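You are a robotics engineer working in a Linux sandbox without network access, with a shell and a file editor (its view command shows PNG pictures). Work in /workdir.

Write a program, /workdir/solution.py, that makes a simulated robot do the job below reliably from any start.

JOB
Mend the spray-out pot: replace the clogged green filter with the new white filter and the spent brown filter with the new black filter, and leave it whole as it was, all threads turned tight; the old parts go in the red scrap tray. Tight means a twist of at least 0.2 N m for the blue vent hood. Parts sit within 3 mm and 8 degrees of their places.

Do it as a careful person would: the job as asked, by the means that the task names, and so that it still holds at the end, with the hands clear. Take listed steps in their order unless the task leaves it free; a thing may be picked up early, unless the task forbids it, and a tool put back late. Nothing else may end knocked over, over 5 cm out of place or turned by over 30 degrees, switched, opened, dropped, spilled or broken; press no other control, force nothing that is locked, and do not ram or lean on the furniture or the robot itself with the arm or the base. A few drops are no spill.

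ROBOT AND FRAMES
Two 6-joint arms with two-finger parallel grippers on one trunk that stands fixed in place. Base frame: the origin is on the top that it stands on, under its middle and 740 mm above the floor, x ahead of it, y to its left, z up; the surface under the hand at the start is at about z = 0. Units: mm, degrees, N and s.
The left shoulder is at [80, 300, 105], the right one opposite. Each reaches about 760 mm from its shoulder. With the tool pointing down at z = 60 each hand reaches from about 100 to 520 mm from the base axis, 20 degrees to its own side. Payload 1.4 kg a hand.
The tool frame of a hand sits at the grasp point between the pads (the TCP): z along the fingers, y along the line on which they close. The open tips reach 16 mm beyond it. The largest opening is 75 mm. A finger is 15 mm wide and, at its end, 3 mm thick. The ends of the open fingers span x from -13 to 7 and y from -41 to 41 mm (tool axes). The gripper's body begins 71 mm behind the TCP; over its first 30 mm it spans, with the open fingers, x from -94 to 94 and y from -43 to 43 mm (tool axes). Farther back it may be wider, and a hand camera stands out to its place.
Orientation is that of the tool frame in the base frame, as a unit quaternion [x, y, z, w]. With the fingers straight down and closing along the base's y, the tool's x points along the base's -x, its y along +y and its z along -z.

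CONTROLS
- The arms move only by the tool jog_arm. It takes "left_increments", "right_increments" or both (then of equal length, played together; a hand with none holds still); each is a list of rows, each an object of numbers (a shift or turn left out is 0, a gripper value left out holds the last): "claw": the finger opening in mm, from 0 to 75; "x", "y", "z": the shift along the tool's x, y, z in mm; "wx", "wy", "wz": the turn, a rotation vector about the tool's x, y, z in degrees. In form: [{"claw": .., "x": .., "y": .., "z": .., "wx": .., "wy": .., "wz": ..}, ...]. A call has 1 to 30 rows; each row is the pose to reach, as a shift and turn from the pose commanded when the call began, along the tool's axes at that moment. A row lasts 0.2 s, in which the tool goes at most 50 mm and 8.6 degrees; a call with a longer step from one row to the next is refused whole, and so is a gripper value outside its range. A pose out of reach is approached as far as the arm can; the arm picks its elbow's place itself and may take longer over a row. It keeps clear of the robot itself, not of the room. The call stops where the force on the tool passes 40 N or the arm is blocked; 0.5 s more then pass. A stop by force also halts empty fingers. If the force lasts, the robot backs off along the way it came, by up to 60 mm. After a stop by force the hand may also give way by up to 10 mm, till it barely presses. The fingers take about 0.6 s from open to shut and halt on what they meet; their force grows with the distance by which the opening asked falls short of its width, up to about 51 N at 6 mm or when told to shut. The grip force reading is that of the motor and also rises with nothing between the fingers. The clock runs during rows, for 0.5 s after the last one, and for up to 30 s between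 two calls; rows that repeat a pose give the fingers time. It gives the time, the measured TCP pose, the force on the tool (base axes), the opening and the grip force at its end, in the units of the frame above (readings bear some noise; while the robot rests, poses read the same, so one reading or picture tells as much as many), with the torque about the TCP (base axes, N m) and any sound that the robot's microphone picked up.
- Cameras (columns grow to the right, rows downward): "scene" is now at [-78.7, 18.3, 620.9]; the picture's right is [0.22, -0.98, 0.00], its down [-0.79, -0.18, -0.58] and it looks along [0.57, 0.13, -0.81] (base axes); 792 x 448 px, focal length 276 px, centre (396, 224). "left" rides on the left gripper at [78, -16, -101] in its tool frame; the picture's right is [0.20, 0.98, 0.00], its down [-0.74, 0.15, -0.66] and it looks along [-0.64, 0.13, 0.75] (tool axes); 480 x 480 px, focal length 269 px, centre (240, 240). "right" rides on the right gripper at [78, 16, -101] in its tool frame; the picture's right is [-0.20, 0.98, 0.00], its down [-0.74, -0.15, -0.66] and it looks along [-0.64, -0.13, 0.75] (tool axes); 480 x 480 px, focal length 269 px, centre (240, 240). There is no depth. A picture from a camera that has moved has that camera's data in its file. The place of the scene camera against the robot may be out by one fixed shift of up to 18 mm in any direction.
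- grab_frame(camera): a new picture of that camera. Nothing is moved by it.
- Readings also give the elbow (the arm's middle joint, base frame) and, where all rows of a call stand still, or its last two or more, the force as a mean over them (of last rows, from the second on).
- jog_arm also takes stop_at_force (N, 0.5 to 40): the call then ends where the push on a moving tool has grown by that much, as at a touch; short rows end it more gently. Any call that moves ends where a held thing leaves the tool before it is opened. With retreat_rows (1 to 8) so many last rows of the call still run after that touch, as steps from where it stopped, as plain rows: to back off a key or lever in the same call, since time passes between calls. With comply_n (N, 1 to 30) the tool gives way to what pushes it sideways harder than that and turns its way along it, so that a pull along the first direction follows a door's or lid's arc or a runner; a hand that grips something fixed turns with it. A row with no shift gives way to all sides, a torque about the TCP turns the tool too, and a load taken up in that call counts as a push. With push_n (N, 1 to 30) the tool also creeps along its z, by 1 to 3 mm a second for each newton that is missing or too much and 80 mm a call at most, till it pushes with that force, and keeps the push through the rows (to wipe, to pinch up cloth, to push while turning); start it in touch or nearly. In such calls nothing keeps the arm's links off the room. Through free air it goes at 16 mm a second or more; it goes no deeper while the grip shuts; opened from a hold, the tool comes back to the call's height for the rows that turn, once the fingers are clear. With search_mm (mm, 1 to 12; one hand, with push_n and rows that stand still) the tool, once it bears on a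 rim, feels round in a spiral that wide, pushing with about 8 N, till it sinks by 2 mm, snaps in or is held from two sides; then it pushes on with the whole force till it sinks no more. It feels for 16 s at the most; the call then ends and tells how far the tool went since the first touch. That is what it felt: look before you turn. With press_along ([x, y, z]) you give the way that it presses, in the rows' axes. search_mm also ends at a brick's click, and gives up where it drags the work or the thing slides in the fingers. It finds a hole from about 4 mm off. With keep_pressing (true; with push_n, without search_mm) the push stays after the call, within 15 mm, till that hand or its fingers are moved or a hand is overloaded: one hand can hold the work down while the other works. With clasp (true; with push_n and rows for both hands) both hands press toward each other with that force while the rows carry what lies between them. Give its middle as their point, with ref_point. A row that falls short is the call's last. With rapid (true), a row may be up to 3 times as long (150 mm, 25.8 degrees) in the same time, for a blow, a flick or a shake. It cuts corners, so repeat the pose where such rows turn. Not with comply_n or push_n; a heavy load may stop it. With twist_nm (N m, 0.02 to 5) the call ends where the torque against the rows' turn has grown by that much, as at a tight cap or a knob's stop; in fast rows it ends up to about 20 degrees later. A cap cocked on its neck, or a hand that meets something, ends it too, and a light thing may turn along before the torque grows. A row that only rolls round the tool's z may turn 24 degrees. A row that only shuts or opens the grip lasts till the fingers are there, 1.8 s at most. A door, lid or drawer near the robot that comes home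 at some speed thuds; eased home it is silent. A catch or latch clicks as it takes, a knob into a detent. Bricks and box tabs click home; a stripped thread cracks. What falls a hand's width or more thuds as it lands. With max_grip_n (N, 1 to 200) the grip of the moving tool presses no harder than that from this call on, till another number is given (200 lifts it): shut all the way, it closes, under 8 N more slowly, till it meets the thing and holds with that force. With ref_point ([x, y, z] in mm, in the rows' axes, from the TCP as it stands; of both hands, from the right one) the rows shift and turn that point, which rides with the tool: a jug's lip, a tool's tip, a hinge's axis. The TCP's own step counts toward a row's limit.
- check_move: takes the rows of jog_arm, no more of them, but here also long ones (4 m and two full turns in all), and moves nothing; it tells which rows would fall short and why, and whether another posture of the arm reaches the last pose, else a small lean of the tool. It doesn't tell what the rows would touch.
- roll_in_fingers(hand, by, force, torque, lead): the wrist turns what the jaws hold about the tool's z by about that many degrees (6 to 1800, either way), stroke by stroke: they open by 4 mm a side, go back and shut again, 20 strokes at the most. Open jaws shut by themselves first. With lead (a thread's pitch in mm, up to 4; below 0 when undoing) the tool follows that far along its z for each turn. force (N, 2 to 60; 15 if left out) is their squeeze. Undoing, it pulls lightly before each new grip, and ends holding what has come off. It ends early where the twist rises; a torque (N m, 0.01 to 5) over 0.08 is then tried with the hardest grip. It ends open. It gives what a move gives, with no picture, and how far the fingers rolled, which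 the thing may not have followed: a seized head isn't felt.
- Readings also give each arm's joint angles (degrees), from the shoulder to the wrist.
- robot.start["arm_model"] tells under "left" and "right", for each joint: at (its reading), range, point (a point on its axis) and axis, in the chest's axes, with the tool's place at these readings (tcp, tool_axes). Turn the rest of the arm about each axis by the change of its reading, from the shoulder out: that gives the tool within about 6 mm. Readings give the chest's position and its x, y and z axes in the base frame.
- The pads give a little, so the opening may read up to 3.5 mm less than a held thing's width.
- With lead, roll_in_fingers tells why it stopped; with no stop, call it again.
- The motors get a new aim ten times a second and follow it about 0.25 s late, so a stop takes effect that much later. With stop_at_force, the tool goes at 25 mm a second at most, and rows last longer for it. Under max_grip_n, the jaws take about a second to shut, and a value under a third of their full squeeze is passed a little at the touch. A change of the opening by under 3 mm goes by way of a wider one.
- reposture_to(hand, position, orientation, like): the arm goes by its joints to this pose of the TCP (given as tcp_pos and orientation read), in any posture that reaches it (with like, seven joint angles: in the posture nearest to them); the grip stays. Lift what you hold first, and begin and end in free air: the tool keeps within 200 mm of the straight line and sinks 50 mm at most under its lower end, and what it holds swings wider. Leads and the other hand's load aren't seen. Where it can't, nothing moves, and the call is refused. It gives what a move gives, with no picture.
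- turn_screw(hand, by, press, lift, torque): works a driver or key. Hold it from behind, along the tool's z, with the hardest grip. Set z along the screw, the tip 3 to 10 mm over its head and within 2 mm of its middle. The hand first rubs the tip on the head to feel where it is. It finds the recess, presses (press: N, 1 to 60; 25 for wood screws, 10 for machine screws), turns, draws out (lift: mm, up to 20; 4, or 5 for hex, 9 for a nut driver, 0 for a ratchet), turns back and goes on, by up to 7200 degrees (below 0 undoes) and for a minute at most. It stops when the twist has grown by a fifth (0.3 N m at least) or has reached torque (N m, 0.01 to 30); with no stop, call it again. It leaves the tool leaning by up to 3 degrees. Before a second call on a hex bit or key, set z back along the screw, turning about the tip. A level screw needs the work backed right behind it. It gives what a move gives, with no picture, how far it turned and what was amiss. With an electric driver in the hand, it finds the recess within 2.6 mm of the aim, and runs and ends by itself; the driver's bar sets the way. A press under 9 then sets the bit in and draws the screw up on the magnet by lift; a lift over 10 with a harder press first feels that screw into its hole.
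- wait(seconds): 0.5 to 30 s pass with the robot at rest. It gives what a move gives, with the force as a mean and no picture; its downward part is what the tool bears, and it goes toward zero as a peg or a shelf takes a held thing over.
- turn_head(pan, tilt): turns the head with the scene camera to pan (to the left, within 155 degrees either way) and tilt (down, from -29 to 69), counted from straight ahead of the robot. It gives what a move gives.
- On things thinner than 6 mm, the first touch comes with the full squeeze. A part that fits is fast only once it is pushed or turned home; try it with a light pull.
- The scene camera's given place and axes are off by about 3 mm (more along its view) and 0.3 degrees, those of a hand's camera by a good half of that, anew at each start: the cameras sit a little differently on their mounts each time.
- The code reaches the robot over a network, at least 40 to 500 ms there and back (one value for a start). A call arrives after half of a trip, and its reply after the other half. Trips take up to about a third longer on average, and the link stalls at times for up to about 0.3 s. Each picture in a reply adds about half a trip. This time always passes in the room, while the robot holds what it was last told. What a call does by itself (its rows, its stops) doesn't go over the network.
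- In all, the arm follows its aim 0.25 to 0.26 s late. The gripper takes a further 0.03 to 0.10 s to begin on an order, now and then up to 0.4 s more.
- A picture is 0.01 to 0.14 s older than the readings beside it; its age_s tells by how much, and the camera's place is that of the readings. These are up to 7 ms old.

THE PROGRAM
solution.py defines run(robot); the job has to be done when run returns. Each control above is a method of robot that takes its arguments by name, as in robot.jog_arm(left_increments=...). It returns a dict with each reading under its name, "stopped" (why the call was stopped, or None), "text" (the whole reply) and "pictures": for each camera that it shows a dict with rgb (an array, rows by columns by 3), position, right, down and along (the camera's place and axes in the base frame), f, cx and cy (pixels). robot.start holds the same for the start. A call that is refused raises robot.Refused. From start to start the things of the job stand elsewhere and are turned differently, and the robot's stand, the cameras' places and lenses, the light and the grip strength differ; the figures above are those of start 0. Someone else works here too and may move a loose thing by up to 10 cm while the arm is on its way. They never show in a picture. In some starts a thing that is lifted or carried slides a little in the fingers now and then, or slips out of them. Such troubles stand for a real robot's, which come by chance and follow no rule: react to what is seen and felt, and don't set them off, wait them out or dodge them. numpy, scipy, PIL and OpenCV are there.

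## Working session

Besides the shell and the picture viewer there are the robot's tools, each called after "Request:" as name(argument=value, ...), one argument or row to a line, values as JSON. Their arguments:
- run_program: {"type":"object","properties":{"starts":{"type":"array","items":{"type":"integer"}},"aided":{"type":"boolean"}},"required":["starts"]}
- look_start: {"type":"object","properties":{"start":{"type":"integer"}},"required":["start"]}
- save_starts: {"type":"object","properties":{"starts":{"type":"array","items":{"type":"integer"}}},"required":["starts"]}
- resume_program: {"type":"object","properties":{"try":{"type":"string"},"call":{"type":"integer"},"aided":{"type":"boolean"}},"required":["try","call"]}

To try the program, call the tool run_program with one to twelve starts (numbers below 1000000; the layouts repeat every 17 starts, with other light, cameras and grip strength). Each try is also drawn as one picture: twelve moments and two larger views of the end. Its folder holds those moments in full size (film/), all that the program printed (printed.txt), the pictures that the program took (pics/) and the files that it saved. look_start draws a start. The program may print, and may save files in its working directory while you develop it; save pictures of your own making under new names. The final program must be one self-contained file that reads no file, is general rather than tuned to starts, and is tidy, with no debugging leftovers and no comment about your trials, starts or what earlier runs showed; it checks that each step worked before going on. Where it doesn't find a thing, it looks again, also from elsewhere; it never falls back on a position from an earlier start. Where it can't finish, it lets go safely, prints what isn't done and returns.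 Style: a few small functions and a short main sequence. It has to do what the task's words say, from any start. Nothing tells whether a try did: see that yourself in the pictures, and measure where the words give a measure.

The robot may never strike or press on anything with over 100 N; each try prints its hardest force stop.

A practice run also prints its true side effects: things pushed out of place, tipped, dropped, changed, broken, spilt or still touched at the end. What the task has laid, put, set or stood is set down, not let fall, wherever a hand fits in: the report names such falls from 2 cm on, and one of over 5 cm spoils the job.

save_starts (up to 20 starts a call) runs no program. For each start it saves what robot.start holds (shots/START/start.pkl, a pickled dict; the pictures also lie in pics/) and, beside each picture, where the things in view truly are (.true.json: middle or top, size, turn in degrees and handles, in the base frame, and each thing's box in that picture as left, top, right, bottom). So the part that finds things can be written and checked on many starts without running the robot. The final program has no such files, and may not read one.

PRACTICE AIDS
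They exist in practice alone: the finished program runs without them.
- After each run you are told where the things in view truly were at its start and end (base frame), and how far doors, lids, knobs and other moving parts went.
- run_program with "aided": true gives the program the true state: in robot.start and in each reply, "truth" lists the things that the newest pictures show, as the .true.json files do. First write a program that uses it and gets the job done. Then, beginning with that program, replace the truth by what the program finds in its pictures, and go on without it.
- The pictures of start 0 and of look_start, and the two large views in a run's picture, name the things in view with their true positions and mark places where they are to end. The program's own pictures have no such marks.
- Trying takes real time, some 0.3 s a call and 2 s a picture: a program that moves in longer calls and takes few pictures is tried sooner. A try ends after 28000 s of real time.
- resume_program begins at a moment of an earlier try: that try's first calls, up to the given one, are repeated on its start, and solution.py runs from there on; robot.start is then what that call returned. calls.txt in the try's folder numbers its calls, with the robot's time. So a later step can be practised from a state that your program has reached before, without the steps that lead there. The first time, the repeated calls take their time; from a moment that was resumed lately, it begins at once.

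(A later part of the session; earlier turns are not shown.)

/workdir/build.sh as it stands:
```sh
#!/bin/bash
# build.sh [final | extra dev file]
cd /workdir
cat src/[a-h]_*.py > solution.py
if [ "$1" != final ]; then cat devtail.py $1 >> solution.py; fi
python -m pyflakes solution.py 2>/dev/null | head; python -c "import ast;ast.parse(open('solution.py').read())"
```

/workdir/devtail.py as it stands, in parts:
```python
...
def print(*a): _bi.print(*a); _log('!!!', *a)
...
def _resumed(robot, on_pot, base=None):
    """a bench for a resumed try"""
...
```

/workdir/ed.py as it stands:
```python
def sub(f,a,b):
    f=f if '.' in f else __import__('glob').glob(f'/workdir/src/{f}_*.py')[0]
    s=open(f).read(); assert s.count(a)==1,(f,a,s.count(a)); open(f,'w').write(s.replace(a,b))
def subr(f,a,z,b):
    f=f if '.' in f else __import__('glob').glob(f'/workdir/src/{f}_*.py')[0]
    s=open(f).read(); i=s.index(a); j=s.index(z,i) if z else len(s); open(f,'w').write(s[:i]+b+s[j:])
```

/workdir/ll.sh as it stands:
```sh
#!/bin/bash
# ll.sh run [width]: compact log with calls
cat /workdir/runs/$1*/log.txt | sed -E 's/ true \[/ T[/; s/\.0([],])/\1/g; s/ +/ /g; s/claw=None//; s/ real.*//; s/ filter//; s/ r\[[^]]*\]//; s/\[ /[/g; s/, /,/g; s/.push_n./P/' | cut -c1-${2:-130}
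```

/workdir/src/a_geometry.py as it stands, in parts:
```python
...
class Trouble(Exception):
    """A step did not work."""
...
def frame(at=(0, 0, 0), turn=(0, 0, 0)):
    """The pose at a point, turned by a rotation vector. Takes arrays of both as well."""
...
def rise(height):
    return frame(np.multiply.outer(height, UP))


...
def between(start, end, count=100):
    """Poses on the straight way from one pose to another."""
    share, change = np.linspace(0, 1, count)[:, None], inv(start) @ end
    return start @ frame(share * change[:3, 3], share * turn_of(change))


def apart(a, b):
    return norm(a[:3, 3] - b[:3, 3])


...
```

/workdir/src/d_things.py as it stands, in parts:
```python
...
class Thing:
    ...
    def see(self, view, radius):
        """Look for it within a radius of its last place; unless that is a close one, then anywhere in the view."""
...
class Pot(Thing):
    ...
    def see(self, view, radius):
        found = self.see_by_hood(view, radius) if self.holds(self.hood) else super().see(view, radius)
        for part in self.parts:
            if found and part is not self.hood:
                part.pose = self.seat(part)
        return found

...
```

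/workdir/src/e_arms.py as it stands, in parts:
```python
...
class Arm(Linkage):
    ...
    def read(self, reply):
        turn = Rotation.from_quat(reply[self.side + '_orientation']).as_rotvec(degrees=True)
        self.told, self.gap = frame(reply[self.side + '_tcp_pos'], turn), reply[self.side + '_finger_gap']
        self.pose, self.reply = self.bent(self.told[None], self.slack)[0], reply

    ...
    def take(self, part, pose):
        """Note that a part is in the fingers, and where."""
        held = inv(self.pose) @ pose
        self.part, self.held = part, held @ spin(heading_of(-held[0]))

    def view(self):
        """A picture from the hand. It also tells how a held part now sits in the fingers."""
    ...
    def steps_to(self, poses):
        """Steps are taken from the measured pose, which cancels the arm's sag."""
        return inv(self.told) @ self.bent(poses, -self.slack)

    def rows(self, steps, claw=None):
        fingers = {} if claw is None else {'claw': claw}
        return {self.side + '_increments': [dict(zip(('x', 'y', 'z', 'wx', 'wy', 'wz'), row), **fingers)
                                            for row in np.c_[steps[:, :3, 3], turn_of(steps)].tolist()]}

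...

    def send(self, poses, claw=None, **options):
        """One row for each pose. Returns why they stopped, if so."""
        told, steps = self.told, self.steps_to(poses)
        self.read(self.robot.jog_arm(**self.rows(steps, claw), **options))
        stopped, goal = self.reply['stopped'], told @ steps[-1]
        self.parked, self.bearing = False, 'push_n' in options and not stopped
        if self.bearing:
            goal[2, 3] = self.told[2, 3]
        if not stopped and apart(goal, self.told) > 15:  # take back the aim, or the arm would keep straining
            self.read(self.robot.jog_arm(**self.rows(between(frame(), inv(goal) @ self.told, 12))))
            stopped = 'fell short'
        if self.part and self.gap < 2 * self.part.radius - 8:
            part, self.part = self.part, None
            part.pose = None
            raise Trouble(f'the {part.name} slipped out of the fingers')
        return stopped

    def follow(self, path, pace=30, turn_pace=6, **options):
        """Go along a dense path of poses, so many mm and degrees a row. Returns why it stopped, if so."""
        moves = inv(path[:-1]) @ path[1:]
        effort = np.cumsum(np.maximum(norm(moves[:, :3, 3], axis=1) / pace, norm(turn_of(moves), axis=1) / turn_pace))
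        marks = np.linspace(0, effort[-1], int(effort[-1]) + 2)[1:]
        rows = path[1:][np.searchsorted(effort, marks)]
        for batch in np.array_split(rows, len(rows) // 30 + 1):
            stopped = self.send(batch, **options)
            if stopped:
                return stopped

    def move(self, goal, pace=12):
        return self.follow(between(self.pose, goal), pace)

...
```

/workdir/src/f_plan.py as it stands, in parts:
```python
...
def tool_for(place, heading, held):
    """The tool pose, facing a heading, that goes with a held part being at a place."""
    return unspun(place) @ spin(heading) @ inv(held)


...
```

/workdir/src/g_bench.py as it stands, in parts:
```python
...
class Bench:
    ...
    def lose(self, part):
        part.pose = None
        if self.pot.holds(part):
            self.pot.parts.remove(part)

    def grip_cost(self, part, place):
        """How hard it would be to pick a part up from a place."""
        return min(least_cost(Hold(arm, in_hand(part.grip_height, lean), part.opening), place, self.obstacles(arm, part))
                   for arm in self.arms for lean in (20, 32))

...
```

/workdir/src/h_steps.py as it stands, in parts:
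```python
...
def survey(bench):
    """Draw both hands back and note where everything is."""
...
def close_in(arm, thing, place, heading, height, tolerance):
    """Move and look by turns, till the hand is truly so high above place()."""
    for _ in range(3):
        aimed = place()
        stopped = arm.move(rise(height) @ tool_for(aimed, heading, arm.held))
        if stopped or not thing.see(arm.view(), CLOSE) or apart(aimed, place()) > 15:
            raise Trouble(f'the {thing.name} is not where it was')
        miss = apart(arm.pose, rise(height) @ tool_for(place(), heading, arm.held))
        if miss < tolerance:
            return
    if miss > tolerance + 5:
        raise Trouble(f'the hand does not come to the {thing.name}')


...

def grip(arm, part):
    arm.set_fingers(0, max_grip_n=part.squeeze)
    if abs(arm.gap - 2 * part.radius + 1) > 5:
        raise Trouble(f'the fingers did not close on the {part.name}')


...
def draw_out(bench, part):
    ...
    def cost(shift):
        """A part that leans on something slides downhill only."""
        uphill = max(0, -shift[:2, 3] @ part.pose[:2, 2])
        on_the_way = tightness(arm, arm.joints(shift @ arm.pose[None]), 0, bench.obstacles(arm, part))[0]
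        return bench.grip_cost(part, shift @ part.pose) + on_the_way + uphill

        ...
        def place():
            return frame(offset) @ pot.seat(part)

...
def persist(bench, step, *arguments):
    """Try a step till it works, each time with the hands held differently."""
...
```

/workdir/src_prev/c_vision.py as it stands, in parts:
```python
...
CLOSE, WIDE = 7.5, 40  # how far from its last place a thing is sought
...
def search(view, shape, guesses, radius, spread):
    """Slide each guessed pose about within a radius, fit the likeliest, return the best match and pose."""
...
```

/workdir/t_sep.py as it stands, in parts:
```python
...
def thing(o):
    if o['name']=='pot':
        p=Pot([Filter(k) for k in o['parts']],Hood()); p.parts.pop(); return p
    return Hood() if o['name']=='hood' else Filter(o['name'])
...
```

Request:
run_program(
  starts=[475,492,509,526,404],
)

```text
start 475: the program ran to its end; ended at 648 s after 350 calls; force stops 0; side effects: none; picture: runs/031_start475/film.png
truly, at the start (base frame, mm): spray-out pot middle [248.0, -90.0, 71.0], turned -68.0 degrees; white filter middle [168.0, 70.0, 17.0], turned 128.0 degrees; black filter middle [127.0, 208.0, 13.0], turned -162.0 degrees; blue vent hood middle [262.0, -125.0, 121.0], turned -68.0 degrees; scrap tray top [413.0, -321.0, 4.0], turned -81.0 degrees; red scrap tray middle [413.0, -321.0, 11.0], turned -81.0 degrees; red bead middle [619.0, -382.0, 7.0], turned -44.0 degrees; spray-out pot leaflet middle [440.0, 78.0, 133.0], turned -39.0 degrees; filter board middle [103.0, 110.0, 7.0], turned -48.0 degrees
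truly, at the end (base frame, mm): spray-out pot middle [248.0, -90.0, 71.0], turned -68.0 degrees; white filter middle [262.0, -125.0, 114.0], turned 101.0 degrees; black filter middle [262.0, -124.0, 130.0], turned -172.0 degrees; blue vent hood middle [262.0, -124.0, 121.0], turned 57.0 degrees; clogged green filter middle [406.0, -284.0, 12.0], turned -155.0 degrees; spent brown filter middle [421.0, -357.0, 12.0], turned -150.0 degrees; scrap tray top [413.0, -321.0, 4.0], turned -81.0 degrees; red scrap tray middle [413.0, -321.0, 11.0], turned -81.0 degrees; brass key peg middle [124.0, -396.0, 11.0], turned -44.0 degrees; spray-out pot leaflet middle [440.0, 78.0, 133.0], turned -39.0 degrees; filter board middle [104.0, 101.0, 7.0], turned -50.0 degrees; red bead middle [619.0, -382.0, 7.0], turned -44.0 degrees
there is no room for a hand with the black filter
The pot is mended.

start 492: the program ran to its end; ended at 654 s after 348 calls; force stops 0; side effects: none; picture: runs/031_start492/film.png
truly, at the start (base frame, mm): spray-out pot middle [248.0, -90.0, 71.0], turned -68.0 degrees; white filter middle [168.0, 70.0, 17.0], turned 128.0 degrees; black filter middle [127.0, 208.0, 13.0], turned -162.0 degrees; blue vent hood middle [262.0, -125.0, 121.0], turned -68.0 degrees; scrap tray top [413.0, -321.0, 4.0], turned -81.0 degrees; red scrap tray middle [413.0, -321.0, 11.0], turned -81.0 degrees; red bead middle [619.0, -382.0, 7.0], turned -44.0 degrees; spray-out pot leaflet middle [441.0, 77.0, 133.0], turned -39.0 degrees; filter board middle [103.0, 110.0, 7.0], turned -48.0 degrees
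truly, at the end (base frame, mm): spray-out pot middle [249.0, -90.0, 71.0], turned -67.0 degrees; black filter middle [264.0, -124.0, 130.0], turned 86.0 degrees; blue vent hood middle [263.0, -124.0, 121.0], turned 41.0 degrees; clogged green filter middle [406.0, -283.0, 12.0], turned -154.0 degrees; spent brown filter middle [420.0, -354.0, 12.0], turned -149.0 degrees; scrap tray top [413.0, -321.0, 4.0], turned -81.0 degrees; red scrap tray middle [413.0, -321.0, 11.0], turned -81.0 degrees; spray-out pot leaflet middle [441.0, 77.0, 133.0], turned -39.0 degrees; filter board middle [94.0, 88.0, 7.0], turned -46.0 degrees; red bead middle [619.0, -382.0, 7.0], turned -44.0 degrees
The pot is mended.

start 509: the program ran to its end; ended at 749 s after 339 calls; force stops 0; side effects: none; picture: runs/031_start509/film.png
truly, at the start (base frame, mm): spray-out pot middle [248.0, -90.0, 71.0], turned -68.0 degrees; white filter middle [168.0, 70.0, 17.0], turned 128.0 degrees; black filter middle [127.0, 208.0, 13.0], turned -162.0 degrees; blue vent hood middle [262.0, -125.0, 121.0], turned -68.0 degrees; scrap tray top [413.0, -321.0, 4.0], turned -81.0 degrees; red scrap tray middle [413.0, -321.0, 11.0], turned -81.0 degrees; red bead middle [619.0, -382.0, 7.0], turned -44.0 degrees; spray-out pot leaflet middle [441.0, 78.0, 133.0], turned -39.0 degrees; filter board middle [103.0, 110.0, 7.0], turned -48.0 degrees
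truly, at the end (base frame, mm): spray-out pot middle [248.0, -90.0, 71.0], turned -67.0 degrees; black filter middle [262.0, -125.0, 130.0], turned 96.0 degrees; blue vent hood middle [262.0, -124.0, 121.0], turned 59.0 degrees; clogged green filter middle [405.0, -287.0, 12.0], turned -155.0 degrees; spent brown filter middle [417.0, -357.0, 12.0], turned -151.0 degrees; scrap tray top [413.0, -321.0, 4.0], turned -81.0 degrees; red scrap tray middle [413.0, -321.0, 11.0], turned -81.0 degrees; spray-out pot leaflet middle [442.0, 79.0, 133.0], turned -40.0 degrees; filter board middle [103.0, 110.0, 7.0], turned -48.0 degrees; red bead middle [619.0, -382.0, 7.0], turned -44.0 degrees
there is no room for a hand with the black filter
The pot is mended.

start 526: the program ran to its end; ended at 949 s after 457 calls; force stops 3, the hardest at 46 N; side effects: none; picture: runs/031_start526/film.png
truly, at the start (base frame, mm): spray-out pot middle [248.0, -90.0, 71.0], turned -68.0 degrees; white filter middle [168.0, 70.0, 17.0], turned 128.0 degrees; black filter middle [127.0, 208.0, 13.0], turned -162.0 degrees; blue vent hood middle [262.0, -125.0, 121.0], turned -68.0 degrees; scrap tray top [413.0, -321.0, 4.0], turned -81.0 degrees; red scrap tray middle [413.0, -321.0, 11.0], turned -81.0 degrees; red bead middle [619.0, -382.0, 7.0], turned -44.0 degrees; spray-out pot leaflet middle [433.0, 72.0, 133.0], turned -37.0 degrees; filter board middle [103.0, 110.0, 7.0], turned -48.0 degrees
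truly, at the end (base frame, mm): spray-out pot middle [248.0, -90.0, 71.0], turned -67.0 degrees; black filter middle [262.0, -124.0, 130.0], turned 53.0 degrees; blue vent hood middle [262.0, -124.0, 121.0], turned 58.0 degrees; clogged green filter middle [407.0, -284.0, 12.0], turned -154.0 degrees; spent brown filter middle [419.0, -353.0, 12.0], turned -148.0 degrees; scrap tray top [413.0, -321.0, 4.0], turned -81.0 degrees; red scrap tray middle [413.0, -321.0, 11.0], turned -81.0 degrees; brass key peg middle [124.0, -396.0, 11.0], turned -44.0 degrees; spray-out pot leaflet middle [434.0, 74.0, 133.0], turned -37.0 degrees; filter board middle [91.0, 95.0, 7.0], turned -45.0 degrees; red bead middle [619.0, -382.0, 7.0], turned -44.0 degrees
the black filter is not where it was
the black filter is not where it was
the black filter is not where it was
there is no room for a hand with the black filter
The pot is mended.

start 404: the program ran to its end; ended at 667 s after 327 calls; force stops 0; side effects: none; picture: runs/031_start404/film.png
truly, at the start (base frame, mm): spray-out pot middle [201.0, -30.0, 71.0], turned -37.0 degrees; white filter middle [403.0, 388.0, 8.0], turned 49.0 degrees; black filter middle [153.0, 256.0, 8.0], turned -154.0 degrees; blue vent hood middle [231.0, -53.0, 121.0], turned -37.0 degrees; scrap tray top [280.0, -252.0, 4.0], turned -98.0 degrees; filter board middle [267.0, 227.0, 7.0], turned -97.0 degrees; red scrap tray middle [280.0, -252.0, 11.0], turned -98.0 degrees; red bead middle [318.0, -458.0, 7.0], turned -89.0 degrees; spray-out pot leaflet middle [508.0, 93.0, 133.0], turned -80.0 degrees
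truly, at the end (base frame, mm): spray-out pot middle [202.0, -30.0, 71.0], turned -37.0 degrees; white filter middle [233.0, -52.0, 114.0], turned -59.0 degrees; black filter middle [232.0, -52.0, 130.0], turned 136.0 degrees; blue vent hood middle [232.0, -52.0, 121.0], turned 73.0 degrees; clogged green filter middle [275.0, -292.0, 12.0], turned -59.0 degrees; spent brown filter middle [286.0, -215.0, 12.0], turned -55.0 degrees; scrap tray top [280.0, -252.0, 4.0], turned -98.0 degrees; red scrap tray middle [280.0, -252.0, 11.0], turned -98.0 degrees; filter board middle [267.0, 227.0, 7.0], turned -97.0 degrees; red bead middle [318.0, -458.0, 7.0], turned -89.0 degrees; spray-out pot leaflet middle [508.0, 93.0, 133.0], turned -80.0 degrees; brass key peg middle [-42.0, -118.0, 11.0], turned -89.0 degrees
there is no room for a hand with the black filter
The pot is mended.
```

```bash
cd /workdir; for r in 031_start526 031_start492; do ./ll.sh $r 140 | awk '/bring \[.black/{f=1} /screw_on/{f=0} f' | grep -v -E "check |TEXT stops|claw=64" | head -130; echo; done
```

```text
== bring ['black','pot'] #170
== pick_up ['black'] #170
== draw_out ['black'] #170
 #171 t388 r n8  p[269.9 -298.8 209.1] e[-0.2 1.2 -0.9] F[0.1,0.7,2.4] T[-0.01,0.03,0.03] g54.9 
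 #172 t390 l n2 claw=0 p[270.3 299.6 210.6] e[0.7 0. -0.4] F[0.2,-0.1,-0.5] T[0.04,-0.03,0] g0.0 
 #174 t396 l n24  p[125.4 217.2 90.8] e[-1.2 2. -0.3] F[-0.7,1,0.4] T[0.01,0.05,-0.02] g0.0 
 approach left lean -15 side 45 heading -50 rel 0 to [126.1 220.2 3.1]
 v43 #175 black m=0.69 [122.9 208.7 4.4] t[-7.6 13.5] h-1 tones [-126. 2. 4.] rim -56
 #177 t405 l n4  p[127.1 202.5 50.1] e[1.7 -0.4 -0. ] F[-0.6,0.1,1.5] T[0.06,-0.02,-0.02] g0.0 
 v44 #178 black m=0.77 [124.7 208.3 6.3] t[-7.9 14.2] h-1 tones [-135. 1. 6.] rim -56
 #179 t407 l n2  p[127.5 202.6 34.9] e[-0.6 -0.4 0. ] F[-1.7,0.1,2.7] T[0.01,-0.02,0.08] g0.0 
 #180 t409 l n7  {P: 3} p[127.6 205.5 33.5] e[0.1 2.9 -1.4] F[-1.2,0,5.1] T[-0.1,-0.05,0.05] g0.0 
 #181 t414 l n16  {P: 3} p[128.7 171.2 32.8] e[1.1 10.7 -0.7] F[0.6,4.5,3.5] T[0.1,0.01,-0.07] g0.0 
 #183 t420 l n8  p[126.8 151.6 68.4] e[-1.9 -19.6 -23.7] F[0,-0.1,0.9] T[0.09,0.02,-0.04] g0.0 fell short
 STOP fell short None
 #188 t428 l n15  p[126.2 159.7 87.8] e[1. -2.7 -0.1] F[1,-1.5,0.6] T[-0.02,0.02,-0.04] g64.2 
 approach left lean 32 side 0 heading 40 rel 105 to [124.7 163.3 6.3]
 v45 #189 black m=0.62 [133.4 186.3 -2.3] t[-0.4 2.1] h-1 tones [-131. 2. 6.] rim -57
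 #190 t436 l n10  p[266.2 302.5 210.8] e[-3.8 2.5 0.8] F[-0.2,-0.9,0.3] T[0.04,0.11,0.06] g64.2 
 #193 t444 r n21  p[137.1 178.4 76.5] e[0.7 -2. -1.6] F[1.6,3.6,1.5] T[-0.08,-0.01,-0.08] g63.8 
 approach right lean 36 side 0 heading 111 rel 30 to [133.4 186.3 -2.3]
 v46 #194 black m=0.66 [126.8 185.9 2.1] t[-0.1 0. ] h-1 tones [-100. -1. 8.] rim -14
 #198 t457 r n21  p[275.9 -298.1 207.9] e[5.9 1.9 -2.1] F[1.4,-0.9,2.6] T[0.03,0,0.04] g63.8 
 #209 t470 l n18  p[129.8 186.4 82.7] e[2.8 0.5 -1.4] F[-0.5,1.1,2.3] T[0.02,0.04,-0.04] g64.2 
 approach left lean 6 side 0 heading -15 rel 45 to [126.8 185.9 2.1]
 v47 #210 black m=0.59 [137.6 183.2 -2.2] t[0.1 0.8] h-1 tones [-110. -0. 8.] rim -26
 #212 t477 l n4  p[138.7 183.5 37.1] e[0.7 0.3 -0.8] F[-0.7,-0.5,1.4] T[0.01,0.02,0.03] g64.2 
 v48 #213 black m=0.63 [136.8 184.3 -1.2] t[-0.2 1. ] h-1 tones [-129. -1. 10.] rim -67
 #214 t479 l n2  p[136.7 184.5 23.3] e[-0.6 0.2 4.4] F[2,3.2,22] T[-0.67,0.19,0.1] g63.8 
 v49 #215 black m=0.63 [134.6 185.1 -2.6] t[0.4 1.6] h-1 tones [-138. -2. 12.] rim -77
 #216 t481 l n1  p[137.2 183.8 24.3] e[1.9 -1.1 6.8] F[1,-0.3,14.1] T[-0.13,0.09,0.02] g64.2 stopped in row 1 (left hand): the force on the 
 STOP stopped in row 1 (left hand): the force on the tool passed its limit at 46 N (the readings are from after the stop); the commanded pos
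!!! the black is not where it was
== free_hands [] #216
 #217 t482 l n2 claw=75 p[136.3 186.3 24.2] e[-0.9 2.5 -0.1] F[3,4.2,17] T[-0.53,0.11,0.07] g74.7 
 #218 t484 l n7  p[136.3 186.2 76.8] e[0. -0.1 -3.1] F[-0.5,-0.1,-2.1] T[-0.02,-0.08,-0.02] g75.0 
== bring ['black','pot'] #218
== pick_up ['black'] #218
 #221 t492 l n17  p[268.5 300.9 208.1] e[-1.5 0.9 -1.9] F[-0.5,0.5,2.2] T[0.02,0.08,0.03] g64.0 
 #223 t497 r n21  p[137.8 176.3 78.5] e[0.4 -2.7 0.8] F[-1.5,-2.9,0.2] T[-0.08,-0.01,-0.05] g63.8 
 approach right lean 36 side 0 heading 111 rel 30 to [134.6 185.1 -2.6]
 v50 #224 black m=0.67 [127. 186.4 1.7] t[0. 0.2] h-1 tones [-100. -1. 8.] rim -10
 #228 t508 r n21  p[276.1 -297. 208.3] e[6.1 3. -1.7] F[-0.1,0,1.8] T[-0.01,-0.03,0.02] g63.8 
 #239 t520 l n18  p[128.7 183.6 85.7] e[1.5 -2.8 1.9] F[-0.7,-0.8,2] T[0.01,0.05,-0.04] g64.0 
 approach left lean 6 side 0 heading -14 rel 45 to [127. 186.4 1.7]
 v51 #240 black m=0.60 [137.2 183.4 -2. ] t[-0.1 1.2] h-1 tones [-115. -0. 8.] rim -31
 #242 t527 l n5  p[137.4 184.8 37.7] e[-0.3 1.4 -0.4] F[-1,-1.6,1.5] T[0.03,0.03,0.05] g64.0 
 v52 #243 black m=0.66 [136.5 184. -1.3] t[-0.2 1.2] h-1 tones [-132. -1. 10.] rim -68
 #244 t529 l n2  p[135.8 185.4 22.5] e[-1.2 1.4 3.7] F[3.1,2.9,24.7] T[-0.69,0.2,0.12] g63.5 
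 v53 #245 black m=0.66 [134.3 185.6 -3.2] t[0.6 1.6] h-0 tones [-137. -2. 11.] rim -73
 #246 t531 l n1  p[136.3 184.4 23.9] e[1.3 -1. 7. ] F[2.1,1.5,15.1] T[-0.4,0.13,0.04] g63.8 stopped in row 1 (left hand): the force on the t
 STOP stopped in row 1 (left hand): the force on the tool passed its limit at 46 N (the readings are from after the stop); the commanded pos
!!! the black is not where it was
== free_hands [] #246
 #247 t533 l n2 claw=75 p[136.5 188.2 24.2] e[0.2 3.8 0.3] F[3.4,3.2,17.2] T[-0.54,0.1,0.11] g74.5 
 #248 t535 l n7  p[136.7 188. 76.4] e[0.2 -0.2 -3.7] F[-0.4,-0.3,-1.1] T[0.01,-0.07,-0.02] g74.9 
== bring ['black','pot'] #248
== pick_up ['black'] #248
 #249 t540 l n17  p[269.6 298.5 211. ] e[-0.4 -1.5 1. ] F[-0.3,-0.9,2] T[0.03,0.09,0.05] g74.9 
 #251 t546 r n21  p[138.1 180.3 78.8] e[0.9 0.9 1.7] F[1.3,0.5,1.3] T[-0.11,0.02,-0.06] g63.8 
 approach right lean 36 side 0 heading 111 rel 30 to [134.3 185.6 -3.2]
 v54 #252 black m=0.67 [126.4 186.3 1.7] t[0.1 0.2] h-0 tones [-102. -1. 7.] rim -13
 #256 t559 r n21  p[275. -296.3 209.5] e[5. 3.7 -0.5] F[-2.5,-1.1,-3.6] T[0.03,-0.04,0.05] g63.8 
 #260 t563 l n1  p[270.4 300.2 210.6] e[0.4 0.2 0.6] F[0.9,-0.2,2.7] T[-0.01,0.07,0.01] g63.8 
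 #269 t575 l n23  p[125.4 181.1 81.3] e[-1. 1.4 -0.6] F[-0.1,0.2,2] T[0.02,0.04,0.03] g63.8 
 approach left lean -24 side 0 heading -90 rel -30 to [126.4 186.3 1.7]
 v55 #270 black m=0.44 [134.3 183.8 -0.8] t[0.8 6.8] h-0 tones [-108. 2. 5.] rim -21
 #272 t581 l n4  p[137.4 176.1 38.4] e[0.9 -0.8 1.1] F[0.1,0.8,0] T[0.06,0.01,0] g63.8 
 v56 #273 black m=0.44 [138. 183.1 0.4] t[-6.9 -5.4] h0 tones [-105. 1. 5.] rim -18
 #274 t584 l n3  p[133.7 181.1 29.9] e[-2.5 2.4 10.6] F[0.6,-0.7,5.2] T[-0.1,0.22,0.1] g63.6 stopped in row 3 (left hand): the force on the 
 STOP stopped in row 3 (left hand): the force on the tool passed its limit at 41 N (the readings are from after the stop); the commanded pos
!!! the black is not where it was
== free_hands [] #274
 #275 t586 l n2 claw=75 p[134.8 181.4 31.2] e[1.1 0.3 1.3] F[-0.6,2.1,0.2] T[-0.05,-0.02,-0.08] g74.7 
 #276 t588 l n7  p[135.1 180.4 76.9] e[0.3 -1. -2.4] F[1.1,-0.6,-1.6] T[-0.03,-0.02,-0.05] g74.7 
== bring ['black','pot'] #276
== pick_up ['black'] #276
 #282 t594 l n2  p[133.3 178.5 81.2] e[-1.6 -0.3 0.1] F[0.5,-2,0.8] T[-0.02,0.05,0.05] g63.6 
 approach left lean -24 side 0 heading -101 rel -45 to [138. 183.1 0.4]
 v57 #283 black m=0.47 [135.4 183.7 -0.2] t[-0.1 5.5] h-1 tones [-102. 3. 4.] rim -13
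 #288 t607 l n23  p[270. 299.2 213.3] e[-0. -0.8 3.3] F[1,-0.5,1.6] T[0.02,0.06,-0.01] g63.6 
 #290 t613 r n21  p[140.3 177.6 80.5] e[1.1 -1. 0.1] F[-1.7,-6.8,-1.2] T[-0.04,-0.03,-0.05] g63.8 
 approach right lean 32 side 0 heading 111 rel 30 to [135.4 183.7 -0.2]
 v58 #291 black m=0.72 [126.4 186.1 2. ] t[-0.2 -0.1] h-0 tones [-102. -1. 7.] rim -6
 #295 t624 r n21  p[275.8 -297.7 206.9] e[5.8 2.3 -3.1] F[1.5,0.2,2.3] T[0,-0.04,0.09] g63.8 
 #305 t636 l n18  p[127.1 185.4 82.8] e[0.6 -0.8 -1.3] F[0.4,0.4,2.1] T[0.02,0.04,-0.01] g63.6 
 approach left lean 6 side 0 heading -15 rel 45 to [126.4 186.1 2. ]
 v59 #306 black m=0.60 [137. 183.2 -2. ] t[-0.1 1. ] h-0 tones [-112. -0. 8.] rim -26
 #308 t643 l n4  p[139.2 184.5 38. ] e[1.7 1.3 -0. ] F[-1.8,-1.4,2.3] T[0.01,-0.01,0.05] g63.6 
 v60 #309 black m=0.63 [136.5 184.1 -1.1] t[-0.1 1.2] h-0 tones [-127. -1. 11.] rim -65
 #310 t645 l n2  p[138. 184.1 19.5] e[1. 0. 0.5] F[-1.1,-0.7,1.2] T[0.04,0.03,0] g63.6 
 v61 #311 black m=0.65 [136. 183.7 -0.7] t[-0.1 1.1] h-0 tones [-141. -1. 10.] rim -75
 #312 t648 l n2 claw=0 {'max_grip_n': 15} p[137.8 185. 18.7] e[-0.2 0.9 -0.8] F[0.3,-1.3,0] T[0.06,-0.01,0.03] g42.6 
 held black at [0. 0. 0.] lean 6.0 side 0.0
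 #313 t651 l n8  p[136.8 183.4 79.4] e[-1. -1.6 -0.6] F[-0.9,1.8,-2.3] T[0.01,-0.05,-0.05] g42.6 
== put_down ['pot'] #313
!!! there is no room for a hand with the black
== free_hands [] #313
== put_down ['free spot'] #314
 #316 t656 l n7  p[79.6 141. 82.9] e[-0.5 1.1 0.8] F[-1.4,1.8,-2.6] T[0.01,-0.03,0.05] g42.6 
 approach left lean 6 side 0 heading -53 rel 30 to [80. 140. 0.]
 v63 #317 held black m=0.60 [79.5 141.4 64.5] t[-0.6 0.2] h-52 tones [-123. 2. 6.] rim -27
 held black at [0. 0.3 -1.7] lean 5.1 side 0.4
 #319 t659 l n3  p[80.4 138.5 48.9] e[0.4 -0.9 0.5] F[0.9,0.3,1.5] T[0,0.05,-0.03] g42.6 
 #320 t665 l n27  {P: 4} p[80.2 138.4 29.1] e[-0.2 -0.1 -19.8] F[0.2,-0.4,1.3] T[0.03,0.02,-0.01] g42.6 
 #321 t670 l n18  {P: 4} p[80.6 138.6 27.9] e[0.4 0.2 -1.2] F[0.7,-1.6,7.5] T[-0.02,0.08,0.03] g42.6 
 #322 t671 l n2 claw=55.0 p[80.4 138. 29.2] e[-0.2 -0.6 -2.7] F[0.4,0.2,-1.4] T[-0.04,0,0] g54.5 
 #323 t673 l n7  p[81.8 137.6 81.8] e[1.4 -0.4 1.5] F[0,-0.1,-2.2] T[-0.04,0.03,0.01] g54.5 
 v64 #324 black m=0.63 [80.1 138.4 8. ] t[-0.3 0.7] h-53 tones [-116. 0. 7.] rim -36
== bring ['black','pot'] #324
== pick_up ['black'] #324
 #325 t678 l n12  p[268.3 302.5 210. ] e[-1.7 2.5 0. ] F[0.8,-0.4,1.8] T[0.01,0.07,0.04] g54.5 
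 #327 t684 r n22  p[85. 134. 93.1] e[3.4 1. 4.3] F[-0.9,-1.2,0.6] T[-0.08,-0.03,-0.06] g63.8 
 approach right lean 32 side 0 heading 102 rel 15 to [80.1 138.4 8. ]
 v65 #328 black m=0.67 [69.2 142.7 11.2] t[-0. -0.2] h-53 tones [-113. 1. 7.] rim -22
 #330 t690 r n4  p[69.7 138.2 49.8] e[-0.6 0.9 -0.3] F[0.1,-0.2,2.5] T[-0.05,-0.02,0.06] g63.8 
 v66 #331 black m=0.69 [68.4 141.8 11.6] t[-0.3 -0.1] h-53 tones [-138. 2. 3.] rim -94
 #332 t692 r n2  p[69.6 136.3 31.1] e[0. -0.1 0.7] F[0.9,1,2.6] T[-0.12,0.01,0.08] g63.8 
 v67 #333 black m=0.56 [68.1 141.4 11.9] t[0.3 0. ] h-53 tones [-207. 4. 5.] rim -112
 #334 t696 r n2 claw=0 {'max_grip_n': 15} p[69.9 136.1 30.1] e[0.2 -0.1 -1.1] F[0,0.9,2.7] T[-0.07,0.02,0.01] g43.1 
 held black at [0. 0. -0.] lean 32.0 side 0.0
 #335 t698 r n8  p[69.4 137.1 89.5] e[-0.5 1. -2.5] F[0,-0.2,-2.6] T[0.06,-0.02,0.01] g43.1 
== put_down ['pot'] #335
 #337 t703 r n15  p[246.6 -132.6 204.3] e[-1.6 -0.1 1.4] F[1.2,0.9,1.6] T[0.01,-0.03,0.03] g43.1 
 approach right lean 32 side 0 heading 42 rel 0 to [252.3 -128.8 122.1]
 v68 #338 held black m=0.57 [250.5 -128.9 186.5] t[0.6 0.5] h42 tones [-275. 13. -8.] rim -162
 held black at [-0.4 -0. -0.9] lean 31.9 side -0.5
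 v68 #338 pot m=0.54 [253. -128.3 106.9] t[0.6 -0. ] h-70 
 slack right [0. 0.6 0.6 3.1 2. -1. ] pot [252.4 -129.3 106.5] t[0.4 -0.1] h-69
== put_on_post ['black'] #339

== bring ['black','pot'] #167
== pick_up ['black'] #167
 #168 t328 r n10  p[267.9 -301.4 209.8] e[-2.1 -1.4 -0.2] F[-0.2,-0.6,-1.2] T[0.02,0.04,0.07] g54.5 
 #171 t334 l n13  p[142.1 215. 87.4] e[4.8 0.4 0.4] F[1,1.7,0.6] T[0.02,-0.06,-0.05] g63.9 
 approach left lean -16 side 0 heading 38 rel 90 to [130.1 208.7 7.6]
 v42 #172 NO black m=0.19 None 
 v43 #173 NO black m=0.20 None 
 v44 #174 black m=0.56 [128.4 207. 11.5] t[-11.5 12.8] h-1 tones [-84. -1. 8.] rim -17
== draw_out ['black'] #178
 #179 t356 l n2 claw=0 p[141.4 214.4 87.6] e[-0.7 -0.6 0.2] F[-1.7,-0.2,-0.6] T[0.01,-0.05,-0.04] g0.0 
 #181 t361 l n21  p[127.2 202.6 100.9] e[-2.5 -1.6 0.8] F[-0.5,0.5,0.9] T[-0.09,0.02,-0.04] g0.0 
 approach left lean 0 side 45 heading -39 rel 15 to [128.4 207. 11.5]
 v45 #182 black m=0.70 [122.7 208.9 4.2] t[-7.8 13.6] h-1 tones [-147. 3. 7.] rim -81
 #184 t368 l n5  p[124.6 207.1 51.8] e[0.3 2.8 1.2] F[0.4,-0.4,1.2] T[0.04,0.06,0.03] g0.0 
 v46 #185 black m=0.74 [123. 208.2 5.9] t[-7.7 14.1] h-2 tones [-168. 3. 6.] rim -64
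 #186 t369 l n1  p[125.6 204.6 51.8] e[0.8 1. -0.5] F[-0.8,-2.2,-0.5] T[0.04,0.01,0] g0.0 
 v47 #187 black m=0.74 [123. 208.1 6.5] t[-8.1 14.3] h-2 tones [-160. 1. 6.] rim -66
 #188 t370 l n2  p[126.7 202.6 35.9] e[1. -1.5 0.1] F[-1.6,-0.1,2] T[0.05,-0.03,0.03] g0.0 
 #189 t372 l n7  {P: 3} p[125.8 205.3 31.9] e[-0.9 2.7 -4. ] F[-0.7,1.9,2.1] T[-0.06,0.03,0.03] g0.0 
 #190 t376 l n15  {P: 3} p[126.9 173.6 31. ] e[1.1 13.3 -0.9] F[0.9,5,3.9] T[0.06,0.07,-0.03] g0.0 
 #192 t382 l n8  p[126.2 150. 68.8] e[-0.7 -23.6 -23.8] F[0.6,-2.7,0.5] T[0.05,-0.02,0.02] g0.0 fell short
 STOP fell short None
 #193 t383 l n3  p[126.4 148.7 91.3] e[0.2 -1.3 -1.3] F[0.9,-0.5,-1.8] T[-0.03,-0.01,-0.04] g0.0 
 #194 t389 l n23  p[267.2 302.5 210.2] e[-2.8 2.5 0.2] F[1.6,-0.9,2.3] T[0.02,0.06,0] g0.0 
 #197 t395 r n20  p[128.9 160.8 86.7] e[0.4 1.4 -0.1] F[0.2,1.3,0.8] T[-0.08,-0.03,-0.05] g63.5 
 approach right lean 36 side 0 heading 97 rel 15 to [123. 163.1 6.5]
 v48 #198 black m=0.65 [125.1 174.5 2.3] t[0.3 0.2] h-0 tones [-99. -2. 8.] rim -25
 #203 t409 r n20  p[277.2 -298. 207.9] e[7.2 2. -2.2] F[2.1,-0.6,3.3] T[-0.01,-0.02,0.03] g63.5 
 #206 t412 l n1  p[269.5 300.1 210.7] e[-0.5 0.1 0.7] F[-1.4,0.9,-0.2] T[-0.02,-0.01,-0.03] g63.9 
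 #208 t417 r n21  p[129.5 169.7 84.1] e[1.9 1.2 1.4] F[-0.2,0.5,2.4] T[-0.07,0.01,-0.08] g63.5 
 approach right lean 36 side 0 heading 112 rel 30 to [125.1 174.5 2.3]
 v49 #209 black m=0.64 [124.5 173.9 2.1] t[0.3 0.1] h-0 tones [-107. -1. 8.] rim -14
 #211 t423 r n4  p[127.9 168.2 39.1] e[1. 0.3 -1.4] F[-2,-6,0] T[0.04,-0.03,-0.03] g63.5 
 v50 #212 black m=0.60 [123.7 173.5 2.7] t[0.4 0.1] h-0 tones [-120. -0. 8.] rim -78
 #213 t424 r n2  p[125.4 167. 26.6] e[-0.8 -0.4 5.6] F[0.5,-7.6,9.8] T[-0.26,0.21,0.15] g63.5 
 v51 #214 black m=0.56 [122.4 172.8 1. ] t[0.3 0.1] h-0 tones [-118. -1. 9.] rim -77
 #215 t425 r n1  p[124.5 167.6 25. ] e[-0.4 0.8 5.7] F[2.5,-8.6,17.1] T[-0.5,0.43,0.21] g63.5 
 v52 #216 black m=0.54 [122.3 172.8 -0.3] t[0.2 0.1] h-0 tones [-120. -1. 8.] rim -76
 #217 t426 r n1  p[124.2 167.6 23.4] e[-0.6 0.8 5.3] F[5.6,-9.4,24.8] T[-0.66,0.62,0.29] g63.5 
 v53 #218 black m=0.57 [122.1 172.2 -1.4] t[-0.1 0.1] h-0 tones [-118. -1. 9.] rim -75
 #219 t429 r n2 claw=0 {'max_grip_n': 15} p[119.5 175.2 24.2] e[-4.7 7.6 0.8] F[0.7,-7.1,17] T[-0.39,0.38,0.1] g44.2 
 held black at [0. 0. 0.] lean 36.0 side 0.0
 #221 t434 r n8  p[125.6 160.9 46.3] e[6.1 -14.2 -36.2] F[-0.5,-4.7,-0.7] T[0,0.01,0.01] g44.2 fell short
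 STOP fell short None
== put_down ['pot'] #221
 #223 t438 r n14  p[250.5 -128.2 202.6] e[1.8 3.8 0.5] F[1.6,1.3,2.5] T[0,-0.05,-0.02] g44.2 
 approach right lean 36 side 0 heading 42 rel 0 to [253.6 -127.7 121.7]
 v54 #224 held black m=0.28 [256.7 -120.5 180.9] t[-15.1 13.5] h44 tones [4. -1. 1.] rim -3
 v54 #224 pot m=0.55 [255.3 -127.1 106.7] t[0.7 -2.1] h-63 
 slack right [0. 0.8 0.4 3.3 2.3 -0. ] pot [253.1 -128. 106.1] t[0.7 -1.6] h-64
== put_on_post ['black'] #225
 #226 t445 r n3  p[245. -136. 176.6] e[-2.4 -3.3 -0.7] F[1.1,1.8,1.6] T[-0.04,0.03,-0.04] g44.2 
 v55 #227 held black m=0.28 [245.9 -131.4 156.8] t[-8.2 22.3] h44 tones [-63. -1. 1.] rim -63
 v55 #227 pot m=0.58 [252.9 -130. 106.1] t[0.4 -0. ] h-69 
 #228 t446 r n1  p[248.7 -134.3 167.7] e[0.6 0.3 1.3] F[0.1,1.1,1.4] T[0.01,0.06,-0.07] g44.2 
 v56 #229 held black m=0.28 [249.4 -129.7 148.3] t[-7.5 22. ] h44 tones [-66. -1. 1.] rim -84
 v56 #229 pot m=0.54 [252.7 -129.5 106. ] t[0.5 0.1] h-69 
 #230 t448 r n1  p[249.6 -132.5 161.2] e[1.7 1.8 -0.2] F[1.5,1.1,1.3] T[-0.04,0,0.02] g44.2 
 #231 t451 r n14  {P: 4} p[251.6 -130. 144.5] e[2. 2.5 -16.7] F[-1.5,-2.6,9.3] T[-0.02,0.19,0] g44.2 
 #232 t453 r n6  {P: 4} p[251.8 -129.9 144.7] e[0.1 0.1 0.2] F[-2,-3.3,5.8] T[0.05,0.05,0.02] g44.2 
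 #233 t454 r n2 claw=55.0 p[249. -132.7 144.3] e[-2.8 -2.8 -4.4] F[-1.1,-1.2,-1.9] T[0.02,-0.08,0] g55.2 
 #234 t456 r n8  p[249. -132.3 202.2] e[0.1 0.3 -0.1] F[-1.6,-1.1,-4] T[-0.01,-0.01,0] g55.2 
 v57 #235 black m=0.59 [253.2 -129.6 122.4] t[-1.3 1.3] h42 tones [-171. 3. 3.] rim -72
 v57 #235 pot m=0.52 [253. -129. 106.4] t[0.2 1. ] h-71 
```

```bash
cd /workdir && grep -h "^  #" runs/025*/log.txt runs/028*/log.txt runs/03[01]*/log.txt | grep -v push_n | python -c "
import sys,re,numpy as np
R=[]
for l in sys.stdin:
    e=np.array(re.search(r' e\[(.*?)\]',l)[1].split(),float); F=np.array(re.search(r' F\[(.*?)\]',l)[1].split(',') ,float)
    R.append((e[2],F[2],np.linalg.norm(F),'claw=None' in l))
R=np.array(R); M=R[R[:,3]>0]
print(len(M)); print('ez',np.percentile(M[:,0],[50,90,99,99.7])); print('Fz',np.percentile(M[:,1],[50,90,99,99.7]))
print(np.round(M[(M[:,1]>7)][:,:3],1).tolist())
"
```

```text
2539
ez [0.1    1.3    3.7    7.3474]
Fz [ 0.     2.3    3.8   14.486]
[[7.9, 16.8, 23.6], [15.8, 10.8, 17.2], [3.7, 13.0, 14.1], [1.3, 17.8, 18.7], [2.3, 16.0, 17.3], [5.6, 9.8, 12.4], [5.7, 17.1, 19.3], [5.3, 24.8, 27.1], [4.4, 22.0, 22.3], [6.8, 14.1, 14.1], [3.7, 24.7, 25.1], [7.0, 15.1, 15.3]]
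```

```bash
cd /workdir; python - <<'E'
from ed import *
subr('e',"    def send(self, poses, claw=None","    def follow(",'''    def send(self, poses, claw=None, **options):
        """One row for each pose. Returns why they stopped, if so."""
        steps, relaxing = self.steps_to(poses), self.bearing and 'push_n' not in options
        goal = self.told @ steps[-1]
        self.read(self.robot.jog_arm(**self.rows(steps, claw), **options))
        stopped = self.reply['stopped']
        self.parked, self.bearing = False, 'push_n' in options and not stopped
        if not (stopped or relaxing):
            stopped = self.give_in(goal)
        if self.part and self.gap < 2 * self.part.radius - 8:
            part, self.part = self.part, None
            part.pose = None
            raise Trouble(f'the {part.name} slipped out of the fingers')
        return stopped

    def give_in(self, goal):
        """If the hand has met something short of its goal, take the aim back, or the arm would keep straining."""
        if self.bearing:
            goal[2, 3] = self.told[2, 3]
        resting = self.told[2, 3] > goal[2, 3] + 3 and self.reply[self.side + '_wrist_force'][2] > 9
        if resting or apart(goal, self.told) > 15:
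            self.read(self.robot.jog_arm(**self.rows(between(frame(), inv(goal) @ self.told, 12))))
            return 'fell short'

''')
subr('h',"        stopped = arm.move(rise(height) @ tool_for(aimed","    if miss > tolerance + 5",'''        stopped = arm.move(rise(height) @ tool_for(aimed, heading, arm.held))
        if not thing.see(arm.view(), CLOSE) or apart(aimed, place()) > 15:
            raise Trouble(f'the {thing.name} is not where it was')
        miss = apart(arm.pose, rise(height) @ tool_for(place(), heading, arm.held))
        if stopped or miss < tolerance:
            break
''')
sub('h',"bench.grip_cost(part, shift @ part.pose)","bench.grip_cost(part, shift @ frame(part.pose[:3, 3]))")
sub('h',"""    grip(arm, part)
    bench.lose(part)
    arm.take(part, arm.pose @ arm.held)
""","""    grip(arm, part)
    centred = arm.pose @ arm.held
    arm.take(part, rise(part.pose[2, 3] - centred[2, 3]) @ centred)
    bench.lose(part)
""")
E
cat > exp11.py <<'E'
def dev_run(robot):
    b=_resumed(robot,['white'],base=10)
    b.hood.pose=None
    survey(b)
    for st in ((bring,b.black,b.pot),(screw_on,),(clear_away,)): print(persist(b,*st))
E
./build.sh exp11.py; ./ll.sh 025_start350 | grep -E "^ #18[0-5]|^== " | sed -n 1,40p | tail -12
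```

```text
== bring ['black','pot'] #194
== pick_up ['black'] #194
== free_hands [] #194
== bring ['black','pot'] #195
== pick_up ['black'] #195
== free_hands [] #195
== bring ['black','pot'] #196
== pick_up ['black'] #196
== free_hands [] #196
== bring ['black','pot'] #197
== pick_up ['black'] #197
== free_hands [] #197
```

Request:
resume_program(
  try="025_start350",
  call=183,
)

```text
start 350: the program ran to its end; ended at 801 s after 222 calls; force stops 0; side effects: none; picture: runs/032_start350/film.png
truly, at the start (base frame, mm): spray-out pot middle [323.0, -2.0, 71.0], turned -97.0 degrees; white filter middle [180.0, 211.0, 8.0], turned -132.0 degrees; black filter middle [364.0, 150.0, 15.0], turned 94.0 degrees; blue vent hood middle [318.0, -39.0, 121.0], turned -97.0 degrees; scrap tray top [311.0, -246.0, 4.0], turned -68.0 degrees; filter board middle [310.0, 239.0, 7.0], turned -94.0 degrees; red scrap tray middle [311.0, -246.0, 11.0], turned -68.0 degrees; red bead middle [318.0, -458.0, 7.0], turned -89.0 degrees; spray-out pot leaflet middle [530.0, -30.0, 133.0], turned -93.0 degrees
truly, at the end (base frame, mm): spray-out pot middle [322.0, -3.0, 71.0], turned -100.0 degrees; black filter middle [327.0, 130.0, 8.0], turned -117.0 degrees; blue vent hood middle [315.0, -40.0, 121.0], turned 10.0 degrees; clogged green filter middle [297.0, -214.0, 12.0], turned -171.0 degrees; spent brown filter middle [326.0, -287.0, 12.0], turned -172.0 degrees; scrap tray top [311.0, -247.0, 4.0], turned -68.0 degrees; red scrap tray middle [311.0, -247.0, 11.0], turned -68.0 degrees; filter board middle [328.0, 236.0, 7.0], turned -91.0 degrees; red bead middle [318.0, -458.0, 7.0], turned -89.0 degrees; spray-out pot leaflet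 middle [530.0, -30.0, 133.0], turned -93.0 degrees
there is no room for a hand with the black filter
the hand does not come to the black filter
the hand does not come to the black filter
the hand does not come to the black filter
the hand does not come to the black filter
the hand does not come to the black filter
False
True
True
```

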